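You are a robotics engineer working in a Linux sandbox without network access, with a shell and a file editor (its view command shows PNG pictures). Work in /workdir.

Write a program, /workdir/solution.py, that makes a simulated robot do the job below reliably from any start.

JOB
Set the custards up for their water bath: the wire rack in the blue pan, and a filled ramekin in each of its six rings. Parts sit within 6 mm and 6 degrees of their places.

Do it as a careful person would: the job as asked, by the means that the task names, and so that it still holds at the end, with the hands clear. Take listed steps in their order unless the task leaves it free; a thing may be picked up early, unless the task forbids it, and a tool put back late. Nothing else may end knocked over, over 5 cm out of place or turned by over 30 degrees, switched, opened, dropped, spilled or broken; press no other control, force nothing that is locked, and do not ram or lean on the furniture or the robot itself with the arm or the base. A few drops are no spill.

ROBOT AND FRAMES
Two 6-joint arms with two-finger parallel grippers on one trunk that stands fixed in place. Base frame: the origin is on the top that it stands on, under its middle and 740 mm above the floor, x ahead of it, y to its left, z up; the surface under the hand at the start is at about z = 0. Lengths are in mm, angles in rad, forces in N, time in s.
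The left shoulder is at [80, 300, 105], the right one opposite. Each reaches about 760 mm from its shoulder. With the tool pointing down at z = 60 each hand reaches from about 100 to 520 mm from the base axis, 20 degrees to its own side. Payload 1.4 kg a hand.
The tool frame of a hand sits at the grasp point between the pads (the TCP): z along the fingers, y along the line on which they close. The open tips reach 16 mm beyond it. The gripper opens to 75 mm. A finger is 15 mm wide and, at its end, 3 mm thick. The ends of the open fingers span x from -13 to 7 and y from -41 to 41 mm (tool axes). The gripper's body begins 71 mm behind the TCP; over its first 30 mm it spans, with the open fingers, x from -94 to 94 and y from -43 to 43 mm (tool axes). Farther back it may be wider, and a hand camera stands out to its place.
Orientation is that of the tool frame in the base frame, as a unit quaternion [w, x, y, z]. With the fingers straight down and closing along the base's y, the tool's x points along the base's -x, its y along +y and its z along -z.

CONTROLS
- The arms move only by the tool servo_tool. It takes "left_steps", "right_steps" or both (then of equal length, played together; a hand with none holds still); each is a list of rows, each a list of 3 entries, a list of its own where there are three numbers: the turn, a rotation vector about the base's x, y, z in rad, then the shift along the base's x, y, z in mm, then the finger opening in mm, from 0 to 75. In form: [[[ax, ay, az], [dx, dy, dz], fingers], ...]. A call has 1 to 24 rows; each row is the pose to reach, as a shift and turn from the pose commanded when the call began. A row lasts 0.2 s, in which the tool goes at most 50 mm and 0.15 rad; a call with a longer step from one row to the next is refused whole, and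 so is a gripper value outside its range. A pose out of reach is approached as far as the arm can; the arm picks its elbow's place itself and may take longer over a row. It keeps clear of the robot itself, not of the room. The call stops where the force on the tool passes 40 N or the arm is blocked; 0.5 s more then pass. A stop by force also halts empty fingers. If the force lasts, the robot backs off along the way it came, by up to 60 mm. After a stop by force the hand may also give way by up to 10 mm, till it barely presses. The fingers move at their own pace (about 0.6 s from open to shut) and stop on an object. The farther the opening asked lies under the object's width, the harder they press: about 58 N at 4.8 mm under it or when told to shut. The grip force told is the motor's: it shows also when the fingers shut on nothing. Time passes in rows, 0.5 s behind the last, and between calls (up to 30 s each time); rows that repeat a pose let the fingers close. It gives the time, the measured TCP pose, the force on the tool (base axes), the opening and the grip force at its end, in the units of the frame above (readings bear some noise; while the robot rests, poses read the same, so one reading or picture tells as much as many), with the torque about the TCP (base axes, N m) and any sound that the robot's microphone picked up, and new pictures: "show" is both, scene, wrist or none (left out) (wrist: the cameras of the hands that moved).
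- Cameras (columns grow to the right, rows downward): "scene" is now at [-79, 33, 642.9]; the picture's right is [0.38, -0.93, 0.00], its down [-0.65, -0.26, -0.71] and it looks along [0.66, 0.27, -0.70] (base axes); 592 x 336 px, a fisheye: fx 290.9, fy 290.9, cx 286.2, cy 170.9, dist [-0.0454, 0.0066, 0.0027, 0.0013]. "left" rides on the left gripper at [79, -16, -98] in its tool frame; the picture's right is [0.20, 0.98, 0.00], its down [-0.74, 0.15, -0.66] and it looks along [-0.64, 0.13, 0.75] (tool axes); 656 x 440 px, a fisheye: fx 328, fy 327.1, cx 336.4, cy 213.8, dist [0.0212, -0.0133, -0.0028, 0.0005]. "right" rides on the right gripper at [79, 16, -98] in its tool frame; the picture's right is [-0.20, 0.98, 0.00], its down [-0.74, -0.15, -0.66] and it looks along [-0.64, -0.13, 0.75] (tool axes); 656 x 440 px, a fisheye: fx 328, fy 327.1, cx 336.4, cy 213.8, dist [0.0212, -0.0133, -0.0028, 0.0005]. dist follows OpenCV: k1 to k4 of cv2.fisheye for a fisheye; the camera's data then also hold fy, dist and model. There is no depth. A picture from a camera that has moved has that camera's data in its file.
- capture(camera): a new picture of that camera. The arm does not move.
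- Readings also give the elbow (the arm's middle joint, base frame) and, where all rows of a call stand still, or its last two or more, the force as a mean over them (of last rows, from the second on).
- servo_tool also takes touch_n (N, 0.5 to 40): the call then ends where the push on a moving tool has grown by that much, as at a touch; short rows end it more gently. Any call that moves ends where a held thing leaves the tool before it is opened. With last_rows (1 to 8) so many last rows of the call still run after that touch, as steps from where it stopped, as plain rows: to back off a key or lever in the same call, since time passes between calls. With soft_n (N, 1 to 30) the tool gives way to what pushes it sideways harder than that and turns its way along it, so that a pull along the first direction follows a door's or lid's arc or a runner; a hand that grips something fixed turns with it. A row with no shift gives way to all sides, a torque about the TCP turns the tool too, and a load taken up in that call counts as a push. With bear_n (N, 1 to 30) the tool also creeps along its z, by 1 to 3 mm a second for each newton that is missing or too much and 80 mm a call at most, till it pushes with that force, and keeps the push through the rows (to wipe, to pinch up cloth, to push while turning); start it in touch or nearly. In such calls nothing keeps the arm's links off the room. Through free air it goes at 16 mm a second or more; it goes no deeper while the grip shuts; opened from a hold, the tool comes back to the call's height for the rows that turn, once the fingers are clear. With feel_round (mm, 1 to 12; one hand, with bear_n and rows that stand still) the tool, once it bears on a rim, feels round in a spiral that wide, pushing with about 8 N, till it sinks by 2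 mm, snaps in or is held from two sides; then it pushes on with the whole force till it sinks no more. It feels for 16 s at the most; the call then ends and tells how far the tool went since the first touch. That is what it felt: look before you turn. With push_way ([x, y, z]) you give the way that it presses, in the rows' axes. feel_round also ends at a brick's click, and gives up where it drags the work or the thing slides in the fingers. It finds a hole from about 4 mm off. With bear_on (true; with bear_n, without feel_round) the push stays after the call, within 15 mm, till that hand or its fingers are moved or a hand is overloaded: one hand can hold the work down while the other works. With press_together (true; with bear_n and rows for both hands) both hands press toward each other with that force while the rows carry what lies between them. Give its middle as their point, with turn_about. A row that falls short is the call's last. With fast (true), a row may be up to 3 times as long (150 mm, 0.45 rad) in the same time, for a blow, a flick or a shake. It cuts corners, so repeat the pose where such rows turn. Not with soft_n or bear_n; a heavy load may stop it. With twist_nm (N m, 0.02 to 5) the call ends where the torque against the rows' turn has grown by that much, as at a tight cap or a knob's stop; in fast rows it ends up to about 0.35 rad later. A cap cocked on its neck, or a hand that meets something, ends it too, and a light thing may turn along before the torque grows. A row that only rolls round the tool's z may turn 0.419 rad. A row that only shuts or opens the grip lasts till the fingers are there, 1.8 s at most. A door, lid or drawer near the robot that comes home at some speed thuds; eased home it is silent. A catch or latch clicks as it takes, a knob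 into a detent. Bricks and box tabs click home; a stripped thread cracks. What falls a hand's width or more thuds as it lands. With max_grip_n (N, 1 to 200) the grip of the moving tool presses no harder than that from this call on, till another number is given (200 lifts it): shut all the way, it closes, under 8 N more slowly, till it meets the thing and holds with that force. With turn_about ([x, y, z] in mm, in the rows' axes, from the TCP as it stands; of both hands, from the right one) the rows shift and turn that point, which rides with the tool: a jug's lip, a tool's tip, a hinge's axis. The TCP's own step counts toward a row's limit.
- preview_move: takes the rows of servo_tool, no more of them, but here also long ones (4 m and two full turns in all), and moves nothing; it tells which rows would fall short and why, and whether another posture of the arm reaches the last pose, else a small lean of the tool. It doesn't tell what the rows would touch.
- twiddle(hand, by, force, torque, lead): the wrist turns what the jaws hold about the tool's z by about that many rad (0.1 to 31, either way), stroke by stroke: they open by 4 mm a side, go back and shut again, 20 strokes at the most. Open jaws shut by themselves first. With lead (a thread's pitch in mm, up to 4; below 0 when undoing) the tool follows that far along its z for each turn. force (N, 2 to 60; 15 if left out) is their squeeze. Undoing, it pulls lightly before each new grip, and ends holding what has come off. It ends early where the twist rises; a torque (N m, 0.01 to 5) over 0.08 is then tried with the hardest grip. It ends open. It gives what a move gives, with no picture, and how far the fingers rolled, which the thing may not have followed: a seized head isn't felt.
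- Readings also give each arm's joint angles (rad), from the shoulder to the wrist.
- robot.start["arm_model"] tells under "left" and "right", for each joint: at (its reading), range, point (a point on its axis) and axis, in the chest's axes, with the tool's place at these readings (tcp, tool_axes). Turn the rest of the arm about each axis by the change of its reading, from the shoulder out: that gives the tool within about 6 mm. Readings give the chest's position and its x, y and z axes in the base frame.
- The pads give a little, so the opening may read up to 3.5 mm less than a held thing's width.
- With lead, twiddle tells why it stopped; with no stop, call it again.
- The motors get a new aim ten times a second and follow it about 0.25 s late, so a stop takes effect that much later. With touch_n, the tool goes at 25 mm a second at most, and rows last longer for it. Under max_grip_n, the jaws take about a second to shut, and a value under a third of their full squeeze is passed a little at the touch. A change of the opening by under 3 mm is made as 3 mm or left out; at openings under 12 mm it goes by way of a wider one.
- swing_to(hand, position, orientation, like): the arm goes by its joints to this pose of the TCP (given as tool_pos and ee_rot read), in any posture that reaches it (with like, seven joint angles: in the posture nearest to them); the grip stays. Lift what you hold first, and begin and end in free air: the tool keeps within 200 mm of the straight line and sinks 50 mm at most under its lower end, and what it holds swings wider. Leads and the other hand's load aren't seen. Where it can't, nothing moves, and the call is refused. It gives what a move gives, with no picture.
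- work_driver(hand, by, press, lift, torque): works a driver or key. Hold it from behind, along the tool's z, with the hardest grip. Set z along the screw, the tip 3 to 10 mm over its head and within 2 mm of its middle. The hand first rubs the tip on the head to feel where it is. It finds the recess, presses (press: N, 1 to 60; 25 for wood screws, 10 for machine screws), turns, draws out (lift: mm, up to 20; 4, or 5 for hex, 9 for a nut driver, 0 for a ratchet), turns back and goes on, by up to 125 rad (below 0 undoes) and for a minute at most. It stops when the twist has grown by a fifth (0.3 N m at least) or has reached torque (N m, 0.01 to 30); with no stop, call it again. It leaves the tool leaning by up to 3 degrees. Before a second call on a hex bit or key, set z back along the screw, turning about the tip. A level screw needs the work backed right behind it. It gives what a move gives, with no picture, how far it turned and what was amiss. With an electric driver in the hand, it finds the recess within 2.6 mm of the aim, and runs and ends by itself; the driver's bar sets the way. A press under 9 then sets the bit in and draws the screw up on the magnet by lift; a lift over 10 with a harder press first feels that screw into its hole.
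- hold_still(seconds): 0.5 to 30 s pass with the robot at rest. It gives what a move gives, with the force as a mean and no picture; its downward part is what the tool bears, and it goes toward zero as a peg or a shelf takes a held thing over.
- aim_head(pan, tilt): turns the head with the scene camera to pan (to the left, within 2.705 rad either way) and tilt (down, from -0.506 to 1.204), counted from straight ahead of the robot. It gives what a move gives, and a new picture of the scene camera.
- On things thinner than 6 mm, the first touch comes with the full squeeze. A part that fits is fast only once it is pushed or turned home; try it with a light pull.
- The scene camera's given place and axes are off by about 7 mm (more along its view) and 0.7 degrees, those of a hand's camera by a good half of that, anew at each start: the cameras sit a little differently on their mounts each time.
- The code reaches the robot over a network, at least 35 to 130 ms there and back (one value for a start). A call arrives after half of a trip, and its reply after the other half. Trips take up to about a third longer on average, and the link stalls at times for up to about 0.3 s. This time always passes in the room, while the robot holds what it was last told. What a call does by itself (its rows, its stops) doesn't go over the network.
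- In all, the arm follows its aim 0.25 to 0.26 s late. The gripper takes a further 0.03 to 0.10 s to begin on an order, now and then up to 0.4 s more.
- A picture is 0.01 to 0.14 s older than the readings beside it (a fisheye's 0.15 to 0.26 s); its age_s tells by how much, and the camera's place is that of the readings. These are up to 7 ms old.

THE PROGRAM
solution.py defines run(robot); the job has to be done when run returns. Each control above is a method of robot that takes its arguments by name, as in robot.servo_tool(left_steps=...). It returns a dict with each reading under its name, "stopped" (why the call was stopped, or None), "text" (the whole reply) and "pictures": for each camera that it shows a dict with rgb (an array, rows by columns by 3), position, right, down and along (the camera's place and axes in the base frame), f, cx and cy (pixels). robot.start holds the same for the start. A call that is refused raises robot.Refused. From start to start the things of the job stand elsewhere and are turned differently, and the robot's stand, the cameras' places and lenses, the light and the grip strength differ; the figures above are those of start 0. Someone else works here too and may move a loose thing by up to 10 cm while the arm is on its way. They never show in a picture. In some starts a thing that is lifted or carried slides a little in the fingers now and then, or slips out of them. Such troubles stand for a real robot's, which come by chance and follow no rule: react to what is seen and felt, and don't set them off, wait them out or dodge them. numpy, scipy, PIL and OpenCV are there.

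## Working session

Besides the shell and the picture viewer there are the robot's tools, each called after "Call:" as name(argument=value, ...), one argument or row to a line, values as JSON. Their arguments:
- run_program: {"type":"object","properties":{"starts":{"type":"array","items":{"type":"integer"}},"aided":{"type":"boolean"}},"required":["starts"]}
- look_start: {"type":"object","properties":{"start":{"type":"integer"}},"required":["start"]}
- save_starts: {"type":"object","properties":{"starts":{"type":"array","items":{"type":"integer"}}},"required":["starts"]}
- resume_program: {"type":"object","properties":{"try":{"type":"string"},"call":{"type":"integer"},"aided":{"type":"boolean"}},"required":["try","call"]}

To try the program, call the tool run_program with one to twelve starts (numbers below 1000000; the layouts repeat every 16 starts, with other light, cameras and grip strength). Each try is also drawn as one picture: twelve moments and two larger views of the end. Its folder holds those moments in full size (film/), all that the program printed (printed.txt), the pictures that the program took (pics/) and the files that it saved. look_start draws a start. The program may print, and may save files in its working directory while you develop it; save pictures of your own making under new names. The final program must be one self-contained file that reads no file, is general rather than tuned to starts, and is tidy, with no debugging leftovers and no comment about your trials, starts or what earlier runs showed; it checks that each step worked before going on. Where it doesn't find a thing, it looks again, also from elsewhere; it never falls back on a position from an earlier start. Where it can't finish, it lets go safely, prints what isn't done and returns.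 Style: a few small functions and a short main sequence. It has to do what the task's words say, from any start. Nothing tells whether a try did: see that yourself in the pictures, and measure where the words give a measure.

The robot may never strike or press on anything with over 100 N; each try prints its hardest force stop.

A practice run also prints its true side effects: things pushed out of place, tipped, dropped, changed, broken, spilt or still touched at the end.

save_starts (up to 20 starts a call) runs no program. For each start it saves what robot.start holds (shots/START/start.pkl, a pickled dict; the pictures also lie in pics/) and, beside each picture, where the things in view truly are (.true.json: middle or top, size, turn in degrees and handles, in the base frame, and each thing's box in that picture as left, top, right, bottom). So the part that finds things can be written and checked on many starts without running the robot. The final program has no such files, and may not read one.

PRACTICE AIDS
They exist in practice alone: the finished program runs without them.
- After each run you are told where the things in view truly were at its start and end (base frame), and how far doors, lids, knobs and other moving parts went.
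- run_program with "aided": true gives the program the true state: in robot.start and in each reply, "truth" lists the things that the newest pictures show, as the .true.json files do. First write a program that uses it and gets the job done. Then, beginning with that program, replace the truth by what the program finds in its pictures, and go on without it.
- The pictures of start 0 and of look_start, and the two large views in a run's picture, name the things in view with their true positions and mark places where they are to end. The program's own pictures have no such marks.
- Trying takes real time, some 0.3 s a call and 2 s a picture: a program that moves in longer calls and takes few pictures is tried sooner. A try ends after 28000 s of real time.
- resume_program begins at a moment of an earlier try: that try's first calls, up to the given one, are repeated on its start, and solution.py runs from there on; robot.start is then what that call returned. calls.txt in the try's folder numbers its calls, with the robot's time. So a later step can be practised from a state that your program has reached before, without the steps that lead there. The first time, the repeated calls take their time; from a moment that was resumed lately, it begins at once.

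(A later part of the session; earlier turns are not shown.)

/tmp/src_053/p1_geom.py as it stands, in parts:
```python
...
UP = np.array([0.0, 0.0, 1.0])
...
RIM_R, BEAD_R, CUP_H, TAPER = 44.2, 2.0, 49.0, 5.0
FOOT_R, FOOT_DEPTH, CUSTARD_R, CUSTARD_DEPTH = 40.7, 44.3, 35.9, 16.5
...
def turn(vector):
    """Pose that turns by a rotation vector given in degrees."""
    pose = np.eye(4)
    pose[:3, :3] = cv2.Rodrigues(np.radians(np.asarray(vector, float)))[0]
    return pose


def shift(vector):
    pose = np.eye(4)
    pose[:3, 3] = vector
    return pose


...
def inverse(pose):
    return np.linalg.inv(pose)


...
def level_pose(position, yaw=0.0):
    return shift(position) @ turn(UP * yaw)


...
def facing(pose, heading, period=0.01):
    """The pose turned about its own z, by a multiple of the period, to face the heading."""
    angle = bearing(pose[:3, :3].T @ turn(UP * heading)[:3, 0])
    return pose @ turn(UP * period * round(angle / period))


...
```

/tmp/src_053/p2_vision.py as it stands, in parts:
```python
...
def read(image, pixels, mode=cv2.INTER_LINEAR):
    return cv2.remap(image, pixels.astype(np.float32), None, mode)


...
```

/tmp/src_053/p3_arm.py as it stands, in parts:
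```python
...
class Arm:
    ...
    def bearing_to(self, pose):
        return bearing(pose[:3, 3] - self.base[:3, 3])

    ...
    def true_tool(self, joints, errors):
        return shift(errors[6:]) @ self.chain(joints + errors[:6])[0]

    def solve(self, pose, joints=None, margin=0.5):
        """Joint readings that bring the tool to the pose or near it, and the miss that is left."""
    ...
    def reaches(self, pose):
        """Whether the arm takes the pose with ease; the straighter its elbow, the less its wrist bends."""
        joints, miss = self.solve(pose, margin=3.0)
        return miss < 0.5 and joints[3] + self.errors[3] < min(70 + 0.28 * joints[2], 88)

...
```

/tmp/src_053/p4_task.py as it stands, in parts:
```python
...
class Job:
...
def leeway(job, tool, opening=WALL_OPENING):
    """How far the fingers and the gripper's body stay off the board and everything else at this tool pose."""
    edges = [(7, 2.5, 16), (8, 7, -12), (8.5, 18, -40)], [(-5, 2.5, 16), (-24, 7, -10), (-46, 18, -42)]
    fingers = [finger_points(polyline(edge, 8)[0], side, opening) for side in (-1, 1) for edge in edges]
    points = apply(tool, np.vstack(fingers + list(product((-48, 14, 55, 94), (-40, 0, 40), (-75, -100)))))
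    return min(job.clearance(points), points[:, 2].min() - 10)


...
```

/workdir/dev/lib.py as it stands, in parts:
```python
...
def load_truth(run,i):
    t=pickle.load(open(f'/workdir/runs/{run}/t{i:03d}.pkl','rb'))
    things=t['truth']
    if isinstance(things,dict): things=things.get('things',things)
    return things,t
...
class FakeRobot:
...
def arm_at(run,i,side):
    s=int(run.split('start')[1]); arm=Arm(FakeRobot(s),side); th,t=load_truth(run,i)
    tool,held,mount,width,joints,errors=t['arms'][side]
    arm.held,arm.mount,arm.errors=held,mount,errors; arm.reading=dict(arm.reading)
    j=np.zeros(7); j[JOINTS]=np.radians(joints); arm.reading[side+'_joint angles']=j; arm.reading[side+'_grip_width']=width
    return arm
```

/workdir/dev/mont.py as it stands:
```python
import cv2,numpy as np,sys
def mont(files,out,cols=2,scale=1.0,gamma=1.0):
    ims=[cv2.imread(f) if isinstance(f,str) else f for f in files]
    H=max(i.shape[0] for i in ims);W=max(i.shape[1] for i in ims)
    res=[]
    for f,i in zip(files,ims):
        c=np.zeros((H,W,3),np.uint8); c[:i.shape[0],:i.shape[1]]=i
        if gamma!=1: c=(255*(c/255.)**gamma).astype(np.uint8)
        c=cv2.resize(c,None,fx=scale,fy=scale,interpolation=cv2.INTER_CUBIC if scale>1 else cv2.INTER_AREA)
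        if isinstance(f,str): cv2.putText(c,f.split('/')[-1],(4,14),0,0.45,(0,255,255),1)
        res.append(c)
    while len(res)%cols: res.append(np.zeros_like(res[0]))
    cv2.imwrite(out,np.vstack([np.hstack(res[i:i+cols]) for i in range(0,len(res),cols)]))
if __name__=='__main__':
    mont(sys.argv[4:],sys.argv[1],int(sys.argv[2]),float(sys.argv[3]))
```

View /workdir/pics/a.png

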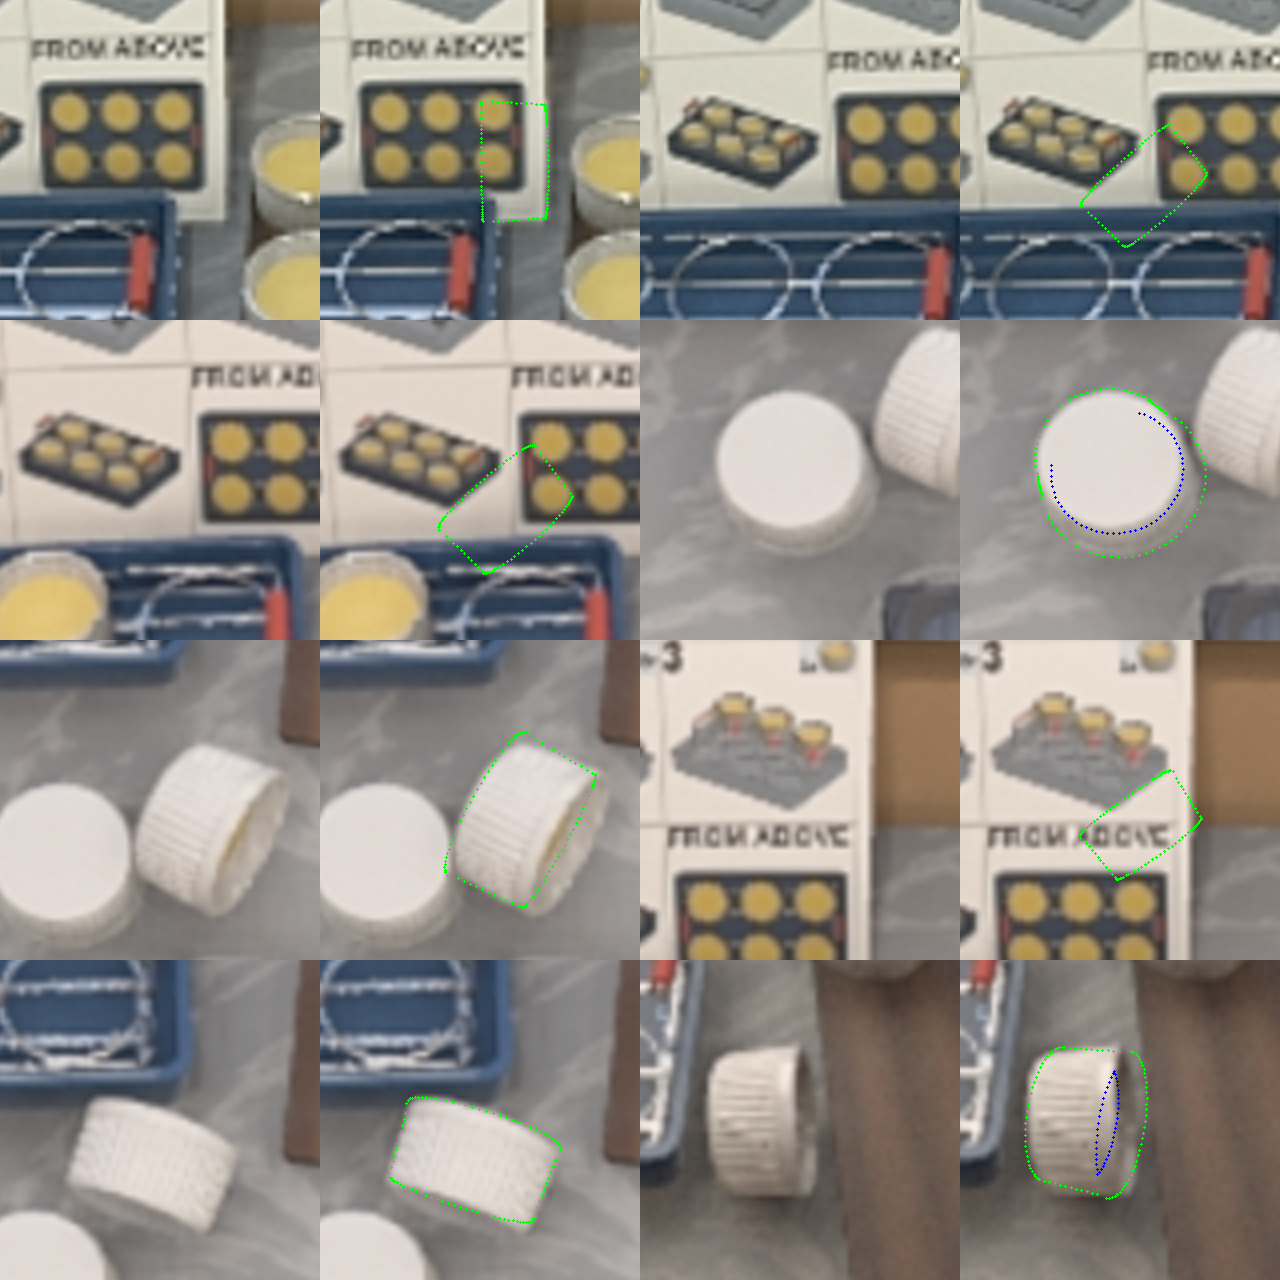

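```bash
cd /workdir; grep -v "cup?" runs/054_start135/log.txt | sed -n '/snap 280 /,/snap 289 /p' | cut -c1-190; python3 - <<'E'
exec(open('/workdir/dev/lib.py').read())
for i in range(270,292):
    th,t=load_truth('054_start135',i); print(i,t['camera'],[(x['name'][:6],x['centre'],x['tilt']) for x in th if x['name'][:4] in('wire','fill') and x['centre'][1]>-100])
E
```

```text
  snap 280 seated
RING 5 0.41 67 [-2.6  0.9  0.7] 0.38
  snap 281 cups
BARE 5 0.91 40
FILL 3 [125.8  28.1  43.5  27.4  50.3 -27.4]
    . l t 1418.2 n 11 at [121.5  56.2 149.9] miss [ 0.1  0.1  0.2  2.8 -1.  -0.2] F [1.9, -4.5, 2.5] w 22.3  
  snap 282 cups
    . l t 1423.2 n 7 at [120.6  36.5 150.3] miss [-0.5  0.   0.2  1.6  0.3  0.3] F [0.4, 2.6, -2.0] w 22.3  
  snap 283 tipped
TIPPED 0.85 72 [110.9  -6.9  43.4 -24.2 -51.7 -27.9] 84.78
    . l t 1433.7 n 9 at [ 94.9  29.9 150.2] miss [ 0.1  0.2 -0.8 -1.8 -1.2  0.2] F [0.4, 0.7, -0.1] w 22.3  
  snap 284 tipped
TIPPED 0.93 82 [103.5  -3.7  53.  -31.4 -45.  -27.4] 73.43
    . l t 1444.0 n 10 at [ 83.8  10.9 149.7] miss [-0.2  0.1  0.  -0.7 -0.7 -0.3] F [-0.1, -0.3, 0.3] w 22.3  
  snap 285 tipped
TIPPED 0.92 108 [105.5  -7.1  48.8 -28.4 -49.  -26. ] 81.33
STAND UP left [105.5  -7.1  48.8 -28.4 -49.   -0.2] [119.   24.5  75.6 -21.5  -8.4 147.7]
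    . l t 1454.4 n 4 at [ 83.3  11.5 149.8] miss [ 0.1  0.1  0.1 -0.5  0.6  0.1] F [-0.8, -1.3, 0.8] w 68.0  
    . l t 1457.4 n 12 at [137.2  24.7 132.6] miss [ 0.1 -0.5 -0.1  0.6  0.3 -0.4] F [-1.6, 1.1, -1.4] w 68.0  
   search tipped ramekin 0.66 55 -> 0.8 75
  snap 286 tipped ramekin
tipped ramekin 0.8 75 [109.2  -1.4  42.6 -26.4 -50.8 -32. ] d [11.8 -0.   2.2  3.7  5.7 -6.2]
    . l t 1461.4 n 9 at [121.1  24.9  83.6] miss [-0.1  0.4  0.2  0.7 -0.1  2.7] F [1.0, 0.3, 1.6] w 68.0  
   search tipped ramekin 0.51 42 -> 0.94 88
  snap 287 tipped ramekin
tipped ramekin 0.94 88 [104.3  -4.7  51.3 -28.5 -47.7  22. ] d [-16.1   3.4  -2.8  -4.8  -3.3   8.8]
    . l t 1465.6 n 10 at [119.4  28.1  71.8] miss [ 0.5 -0.3 -0.1 -0.6 -0.3 -3.1] F [1.5, -1.7, 1.1] w 68.0  
    . l t 1467.0 n 4 at [120.2  28.   73.1] miss [-0.1 -0.  -0.   0.3 -0.4 -0.9] F [1.5, -2.7, 0.0] w 68.0  
    . l t 1468.6 n 4 at [120.   28.2  77.3] miss [-0.5  0.4  0.6 -0.2  0.1  4.1] F [0.7, -1.2, 3.0] w 50.9  
    . l t 1470.6 n 7 at [122.9  29.3 164.7] miss [  0.8  -0.4  -0.4   2.8   1.4 -10.2] F [1.0, -0.2, -3.3] w 49.9  
    . l t 1475.0 n 19 at [ 239.5 -103.3  172.7] miss [ 1.8  1.9 -0.4 -5.5  6.7 -1.3] F [-2.3, 4.3, -4.6] w 49.9  
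    . l t 1481.8 n 27 at [ 235.7 -109.9  151.5] miss [  4.3  -0.3   2.4   3.   -2.4 -10.6] F [1.4, -2.7, -1.8] w 49.9  
    . l t 1484.0 n 8 at [ 229.8 -105.7   86.4] miss [-0.3  0.5  0.5 -2.8  1.2  2.5] F [-0.9, 1.7, -4.2] w 49.9  
    . l t 1485.5 n 4 at [ 231.1 -105.8   85.7] miss [-0.3  0.2  0.2 -0.7  0.8  1. ] F [-2.2, 1.2, -2.0] w 49.9  
    . l t 1486.9 n 4 at [ 232.9 -106.5   84.2] miss [-0.1 -0.1  0.   0.6  0.1 -0.4] F [-1.4, -0.1, 0.1] w 49.9  
    . l t 1488.3 n 4 at [ 234.2 -108.3   76.6] miss [-0.2 -0.1 -0.1  1.5 -1.4  2.5] F [-0.7, 0.8, -1.7] w 49.9  
    . l t 1489.7 n 4 at [ 233.8 -109.    75.5] miss [-1.7 -1.  -0.4  1.2 -2.3  8.9] F [0.2, 0.3, 0.2] w 49.9  
    . l t 1491.3 n 4 at [ 233.  -109.3   75.5] miss [-0.  -0.  -0.1 -0.8 -0.4  0. ] F [0.3, 0.8, 0.8] w 68.0  
    . l t 1494.2 n 11 at [239.2 -60.7 106.6] miss [-1.5 -0.5 -0.1  1.2 -4.4  3.3] F [2.1, -2.6, -0.4] w 67.9  
SETBACK 1494.2 a ramekin had tipped over and was stood up
    . l t 1495.8 n 5 at [239.1 -59.8 147.1] miss [ 0.1  0.2 -0.  -0.1  0.9 -2.9] F [-0.9, 0.1, -2.2] w 67.9  
    . l t 1499.2 n 14 at [251.5 304.8 153.2] miss [-0.1  0.4 -0.5  0.5 -2.   3.2] F [0.4, 1.3, 0.9] w 67.9  
CREPT [-0.1 -0.2  0.2  0.6  0.4  0.7]
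  snap 288 rack
rack 0.85 286 [333.  209.1   1.3   0.    0.2 -87.5] d [ 0.5 -0.4  0.2  3.9  8.  -1.6]
  snap 289 seated
270 left [('wire r', [331.0, 200.0, 51.0], 0), ('filled', [386.0, 203.0, 37.0], 0), ('filled', [392.0, 95.0, 37.0], 0), ('filled', [379.0, 311.0, 37.0], 0), ('filled', [105.0, 89.0, 24.0], 180), ('filled', [123.0, 10.0, 40.0], 82)]
271 scene [('wire r', [331.0, 200.0, 51.0], 0), ('filled', [386.0, 203.0, 37.0], 0), ('filled', [392.0, 95.0, 37.0], 0), ('filled', [379.0, 311.0, 37.0], 0), ('filled', [105.0, 89.0, 24.0], 180), ('filled', [123.0, 10.0, 40.0], 82)]
272 scene [('wire r', [331.0, 200.0, 51.0], 0), ('filled', [386.0, 203.0, 37.0], 0), ('filled', [392.0, 95.0, 37.0], 0), ('filled', [379.0, 311.0, 37.0], 0), ('filled', [105.0, 89.0, 24.0], 180), ('filled', [123.0, 10.0, 40.0], 82)]
273 left [('wire r', [331.0, 200.0, 51.0], 0), ('filled', [386.0, 203.0, 37.0], 0), ('filled', [392.0, 95.0, 37.0], 0), ('filled', [379.0, 311.0, 37.0], 0), ('filled', [105.0, 89.0, 24.0], 180), ('filled', [123.0, 10.0, 40.0], 82)]
274 left [('wire r', [331.0, 200.0, 51.0], 0), ('filled', [386.0, 203.0, 37.0], 0), ('filled', [392.0, 95.0, 37.0], 0), ('filled', [379.0, 311.0, 37.0], 0), ('filled', [105.0, 89.0, 24.0], 180), ('filled', [123.0, 10.0, 40.0], 82)]
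275 left [('wire r', [331.0, 200.0, 51.0], 0), ('filled', [386.0, 203.0, 37.0], 0), ('filled', [392.0, 95.0, 37.0], 0), ('filled', [379.0, 311.0, 37.0], 0), ('filled', [105.0, 89.0, 24.0], 180), ('filled', [123.0, 10.0, 40.0], 82)]
276 left [('wire r', [331.0, 200.0, 51.0], 0), ('filled', [386.0, 203.0, 37.0], 0), ('filled', [392.0, 95.0, 37.0], 0), ('filled', [379.0, 311.0, 37.0], 0), ('filled', [105.0, 89.0, 24.0], 180), ('filled', [123.0, 10.0, 40.0], 82)]
277 left [('wire r', [331.0, 200.0, 51.0], 0), ('filled', [386.0, 203.0, 37.0], 0), ('filled', [392.0, 95.0, 37.0], 0), ('filled', [379.0, 311.0, 37.0], 0), ('filled', [105.0, 89.0, 24.0], 180), ('filled', [123.0, 10.0, 40.0], 82)]
278 left [('wire r', [331.0, 200.0, 51.0], 0), ('filled', [386.0, 203.0, 37.0], 0), ('filled', [392.0, 95.0, 37.0], 0), ('filled', [379.0, 311.0, 37.0], 0), ('filled', [105.0, 89.0, 24.0], 180), ('filled', [123.0, 10.0, 40.0], 82)]
279 left [('wire r', [331.0, 200.0, 51.0], 0), ('filled', [386.0, 203.0, 37.0], 0), ('filled', [392.0, 95.0, 37.0], 0), ('filled', [379.0, 311.0, 37.0], 0), ('filled', [105.0, 89.0, 24.0], 180), ('filled', [123.0, 10.0, 40.0], 82)]
280 left [('wire r', [331.0, 200.0, 51.0], 0), ('filled', [386.0, 203.0, 37.0], 0), ('filled', [392.0, 95.0, 37.0], 0), ('filled', [379.0, 311.0, 37.0], 0), ('filled', [105.0, 89.0, 24.0], 180), ('filled', [123.0, 10.0, 40.0], 82)]
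281 left [('wire r', [331.0, 200.0, 51.0], 0), ('filled', [386.0, 203.0, 37.0], 0), ('filled', [392.0, 95.0, 37.0], 0), ('filled', [379.0, 311.0, 37.0], 0), ('filled', [105.0, 89.0, 24.0], 180), ('filled', [123.0, 10.0, 40.0], 82)]
282 left [('wire r', [331.0, 200.0, 51.0], 0), ('filled', [386.0, 203.0, 37.0], 0), ('filled', [392.0, 95.0, 37.0], 0), ('filled', [379.0, 311.0, 37.0], 0), ('filled', [105.0, 89.0, 24.0], 180), ('filled', [123.0, 10.0, 40.0], 82)]
283 left [('wire r', [331.0, 200.0, 51.0], 0), ('filled', [386.0, 203.0, 37.0], 0), ('filled', [392.0, 95.0, 37.0], 0), ('filled', [379.0, 311.0, 37.0], 0), ('filled', [105.0, 89.0, 24.0], 180), ('filled', [123.0, 10.0, 40.0], 82)]
284 left [('wire r', [331.0, 200.0, 51.0], 0), ('filled', [386.0, 203.0, 37.0], 0), ('filled', [392.0, 95.0, 37.0], 0), ('filled', [379.0, 311.0, 37.0], 0), ('filled', [105.0, 89.0, 24.0], 180), ('filled', [123.0, 10.0, 40.0], 82)]
285 left [('wire r', [331.0, 200.0, 51.0], 0), ('filled', [386.0, 203.0, 37.0], 0), ('filled', [392.0, 95.0, 37.0], 0), ('filled', [379.0, 311.0, 37.0], 0), ('filled', [105.0, 89.0, 24.0], 180), ('filled', [123.0, 10.0, 40.0], 82)]
286 left [('wire r', [331.0, 200.0, 51.0], 0), ('filled', [386.0, 203.0, 37.0], 0), ('filled', [392.0, 95.0, 37.0], 0), ('filled', [379.0, 311.0, 37.0], 0), ('filled', [105.0, 89.0, 24.0], 180), ('filled', [123.0, 10.0, 40.0], 82)]
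287 left [('wire r', [331.0, 200.0, 51.0], 0), ('filled', [386.0, 203.0, 37.0], 0), ('filled', [392.0, 95.0, 37.0], 0), ('filled', [379.0, 311.0, 37.0], 0), ('filled', [105.0, 89.0, 24.0], 180), ('filled', [123.0, 10.0, 40.0], 82)]
288 left [('wire r', [334.0, 208.0, 51.0], 0), ('filled', [388.0, 210.0, 37.0], 0), ('filled', [395.0, 103.0, 37.0], 0), ('filled', [381.0, 319.0, 37.0], 0), ('filled', [104.0, 90.0, 24.0], 180)]
289 left [('wire r', [334.0, 208.0, 51.0], 0), ('filled', [388.0, 210.0, 37.0], 0), ('filled', [395.0, 103.0, 37.0], 0), ('filled', [381.0, 319.0, 37.0], 0), ('filled', [104.0, 90.0, 24.0], 180)]
290 left [('wire r', [334.0, 208.0, 51.0], 0), ('filled', [388.0, 210.0, 37.0], 0), ('filled', [395.0, 103.0, 37.0], 0), ('filled', [381.0, 319.0, 37.0], 0), ('filled', [104.0, 90.0, 24.0], 180)]
291 scene [('wire r', [334.0, 208.0, 51.0], 0), ('filled', [388.0, 210.0, 37.0], 0), ('filled', [395.0, 103.0, 37.0], 0), ('filled', [381.0, 319.0, 37.0], 0), ('filled', [104.0, 90.0, 24.0], 180)]
```

```bash
cd /workdir; cat > dev/t62.py <<'E'
exec(open('/workdir/dev/lib.py').read())
job=Job(FakeRobot(135)); job.pan=level_pose([329,200,0],-87); job.rack=shift(UP*3.5)@job.pan; job.filled={0,1,2}
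arm=arm_at('054_start135',288,'left'); end=arm.joints
th,t=load_truth('054_start135',287); a287=arm_at('054_start135',287,'left'); print(a287.joints,end)
edge=shift([-FOOT_R,0,-CUP_H]); spot=shift([245,-110,49])
for roll in (-90,90):
  grip=shift(UP * -CUP_H / 2) @ turn([0, - 90, 0]) @ turn(UP * roll) @ shift([12, 0, -30])
  for sw in (30,-30,60,-60,0):
    hand=facing(spot, arm.bearing_to(spot) + 180 + sw) @ edge @ turn([0, -40, 0]) @ inverse(edge)@grip
    back=hand@shift(UP*-60); up=shift(UP*(150-back[2,3]))@back
    if not arm.reaches(hand): continue
    j=arm.solve(up)[0]; P=[arm.true_tool(q,arm.errors) for q in np.linspace(j,end,12)]
    print(roll,sw,hand[:3,3],back[:3,3],leeway(job,hand),leeway(job,back),j); print('   ',[ (p[:3,3].round().tolist(),int(leeway(job,p,68))) for p in P[::2]])
E
python3 dev/t62.py; ls runs/054_start135/film; grep -n "14[6-9][0-9]\.[0-9] s\|150[0-9]\.[0-9] s" runs/054_start135/calls.txt
```

```text
[63.6  17.7  98.72 71.91 76.38 38.22] [ -0.11 -10.89 107.2   79.81  92.48   3.09]
-90 30 [ 253.86 -101.59   64.21] [216.54 -74.76 102.78] 31.780465862984613 48.47820763374757 [ 85.61   7.69 108.11  27.57 128.38 -51.2 ]
    [([217.0, -75.0, 150.0], 48), ([287.0, 0.0, 141.0], 33), ([325.0, 86.0, 136.0], 18), ([331.0, 170.0, 134.0], 46), ([310.0, 241.0, 138.0], 55), ([273.0, 290.0, 147.0], 36)]
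-90 -30 [ 256.71 -113.47   64.21] [261.29 -67.74 102.78] 35.24513085638928 22.347722444176966 [  55.18   -3.42  120.33   21.81   62.65 -117.36]
    [([261.0, -68.0, 150.0], 42), ([314.0, 11.0, 132.0], 4), ([336.0, 96.0, 122.0], 31), ([330.0, 175.0, 122.0], 48), ([305.0, 240.0, 131.0], 56), ([270.0, 287.0, 145.0], 29)]
-90 60 [248.47 -98.29  64.21] [202.74 -93.71 102.78] 35.24513085638928 40.23153399654669 [ 88.61  35.23  67.25  70.01 141.99  -9.53]
    [([203.0, -94.0, 150.0], 40), ([280.0, -13.0, 154.0], 44), ([322.0, 79.0, 156.0], 27), ([329.0, 167.0, 157.0], 62), ([309.0, 240.0, 157.0], 71), ([273.0, 289.0, 155.0], 40)]
-90 0 [ 256.88 -107.15   64.21] [237.97 -65.26 102.78] 10.990928932679594 22.347722444176966 [ 72.87  -6.77 124.94  12.92  97.99 -83.95]
    [([238.0, -65.0, 150.0], 67), ([298.0, 10.0, 134.0], 18), ([327.0, 93.0, 125.0], 28), ([328.0, 173.0, 124.0], 49), ([307.0, 240.0, 131.0], 54), ([272.0, 288.0, 145.0], 31)]
90 -30 [ 232.83 -111.08   64.21] [237.4  -65.35 102.78] 35.24513085638928 22.754755044660044 [ 46.99   7.03 108.97  26.71  57.36  55.22]
    [([237.0, -65.0, 150.0], 42), ([281.0, -4.0, 141.0], 15), ([307.0, 66.0, 136.0], 40), ([313.0, 139.0, 134.0], 46), ([301.0, 211.0, 138.0], 55), ([272.0, 277.0, 147.0], 33)]
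90 -60 [ 233.92 -104.85   64.21] [260.75 -67.53 102.78] 31.780465862984613 27.444266805993067 [43.73 34.11 69.05 68.28 43.17 13.79]
    [([261.0, -68.0, 150.0], 48), ([295.0, -2.0, 154.0], 21), ([313.0, 70.0, 156.0], 39), ([315.0, 143.0, 157.0], 61), ([300.0, 213.0, 156.0], 73), ([271.0, 277.0, 155.0], 40)]
90 0 [ 235.   -117.02   64.21] [216.1  -75.13 102.78] 35.24513085638928 20.68622223516266 [ 60.05  -6.97 125.15  12.83  88.17  87.79]
    [([216.0, -75.0, 150.0], 20), ([268.0, -12.0, 134.0], 23), ([300.0, 62.0, 126.0], 32), ([310.0, 140.0, 124.0], 42), ([299.0, 214.0, 131.0], 54), ([271.0, 278.0, 145.0], 31)]
00_0s.png
01_80s.png
02_169s.png
03_261s.png
04_461s.png
05_679s.png
06_863s.png
07_1137s.png
08_1384s.png
09_1587s.png
10_1763s.png
11_1943s.png
765:765 1461.4 s servo_tool
766:766 1462.5 s hold_still
767:767 1462.6 s capture
768:768 1465.6 s servo_tool
769:769 1467.0 s servo_tool
770:770 1468.6 s servo_tool
771:771 1470.6 s servo_tool
772:772 1475.0 s servo_tool
773:773 1475.2 s preview_move
774:774 1480.6 s servo_tool
775:775 1481.8 s servo_tool
776:776 1484.0 s servo_tool
777:777 1485.5 s servo_tool
778:778 1486.9 s servo_tool
779:779 1488.3 s servo_tool
780:780 1489.7 s servo_tool
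781:781 1491.3 s servo_tool
782:782 1494.2 s servo_tool
783:783 1495.8 s servo_tool
784:784 1499.2 s servo_tool
785:785 1500.3 s hold_still
786:786 1500.4 s capture
787:787 1504.5 s servo_tool
788:788 1505.6 s aim_head
```

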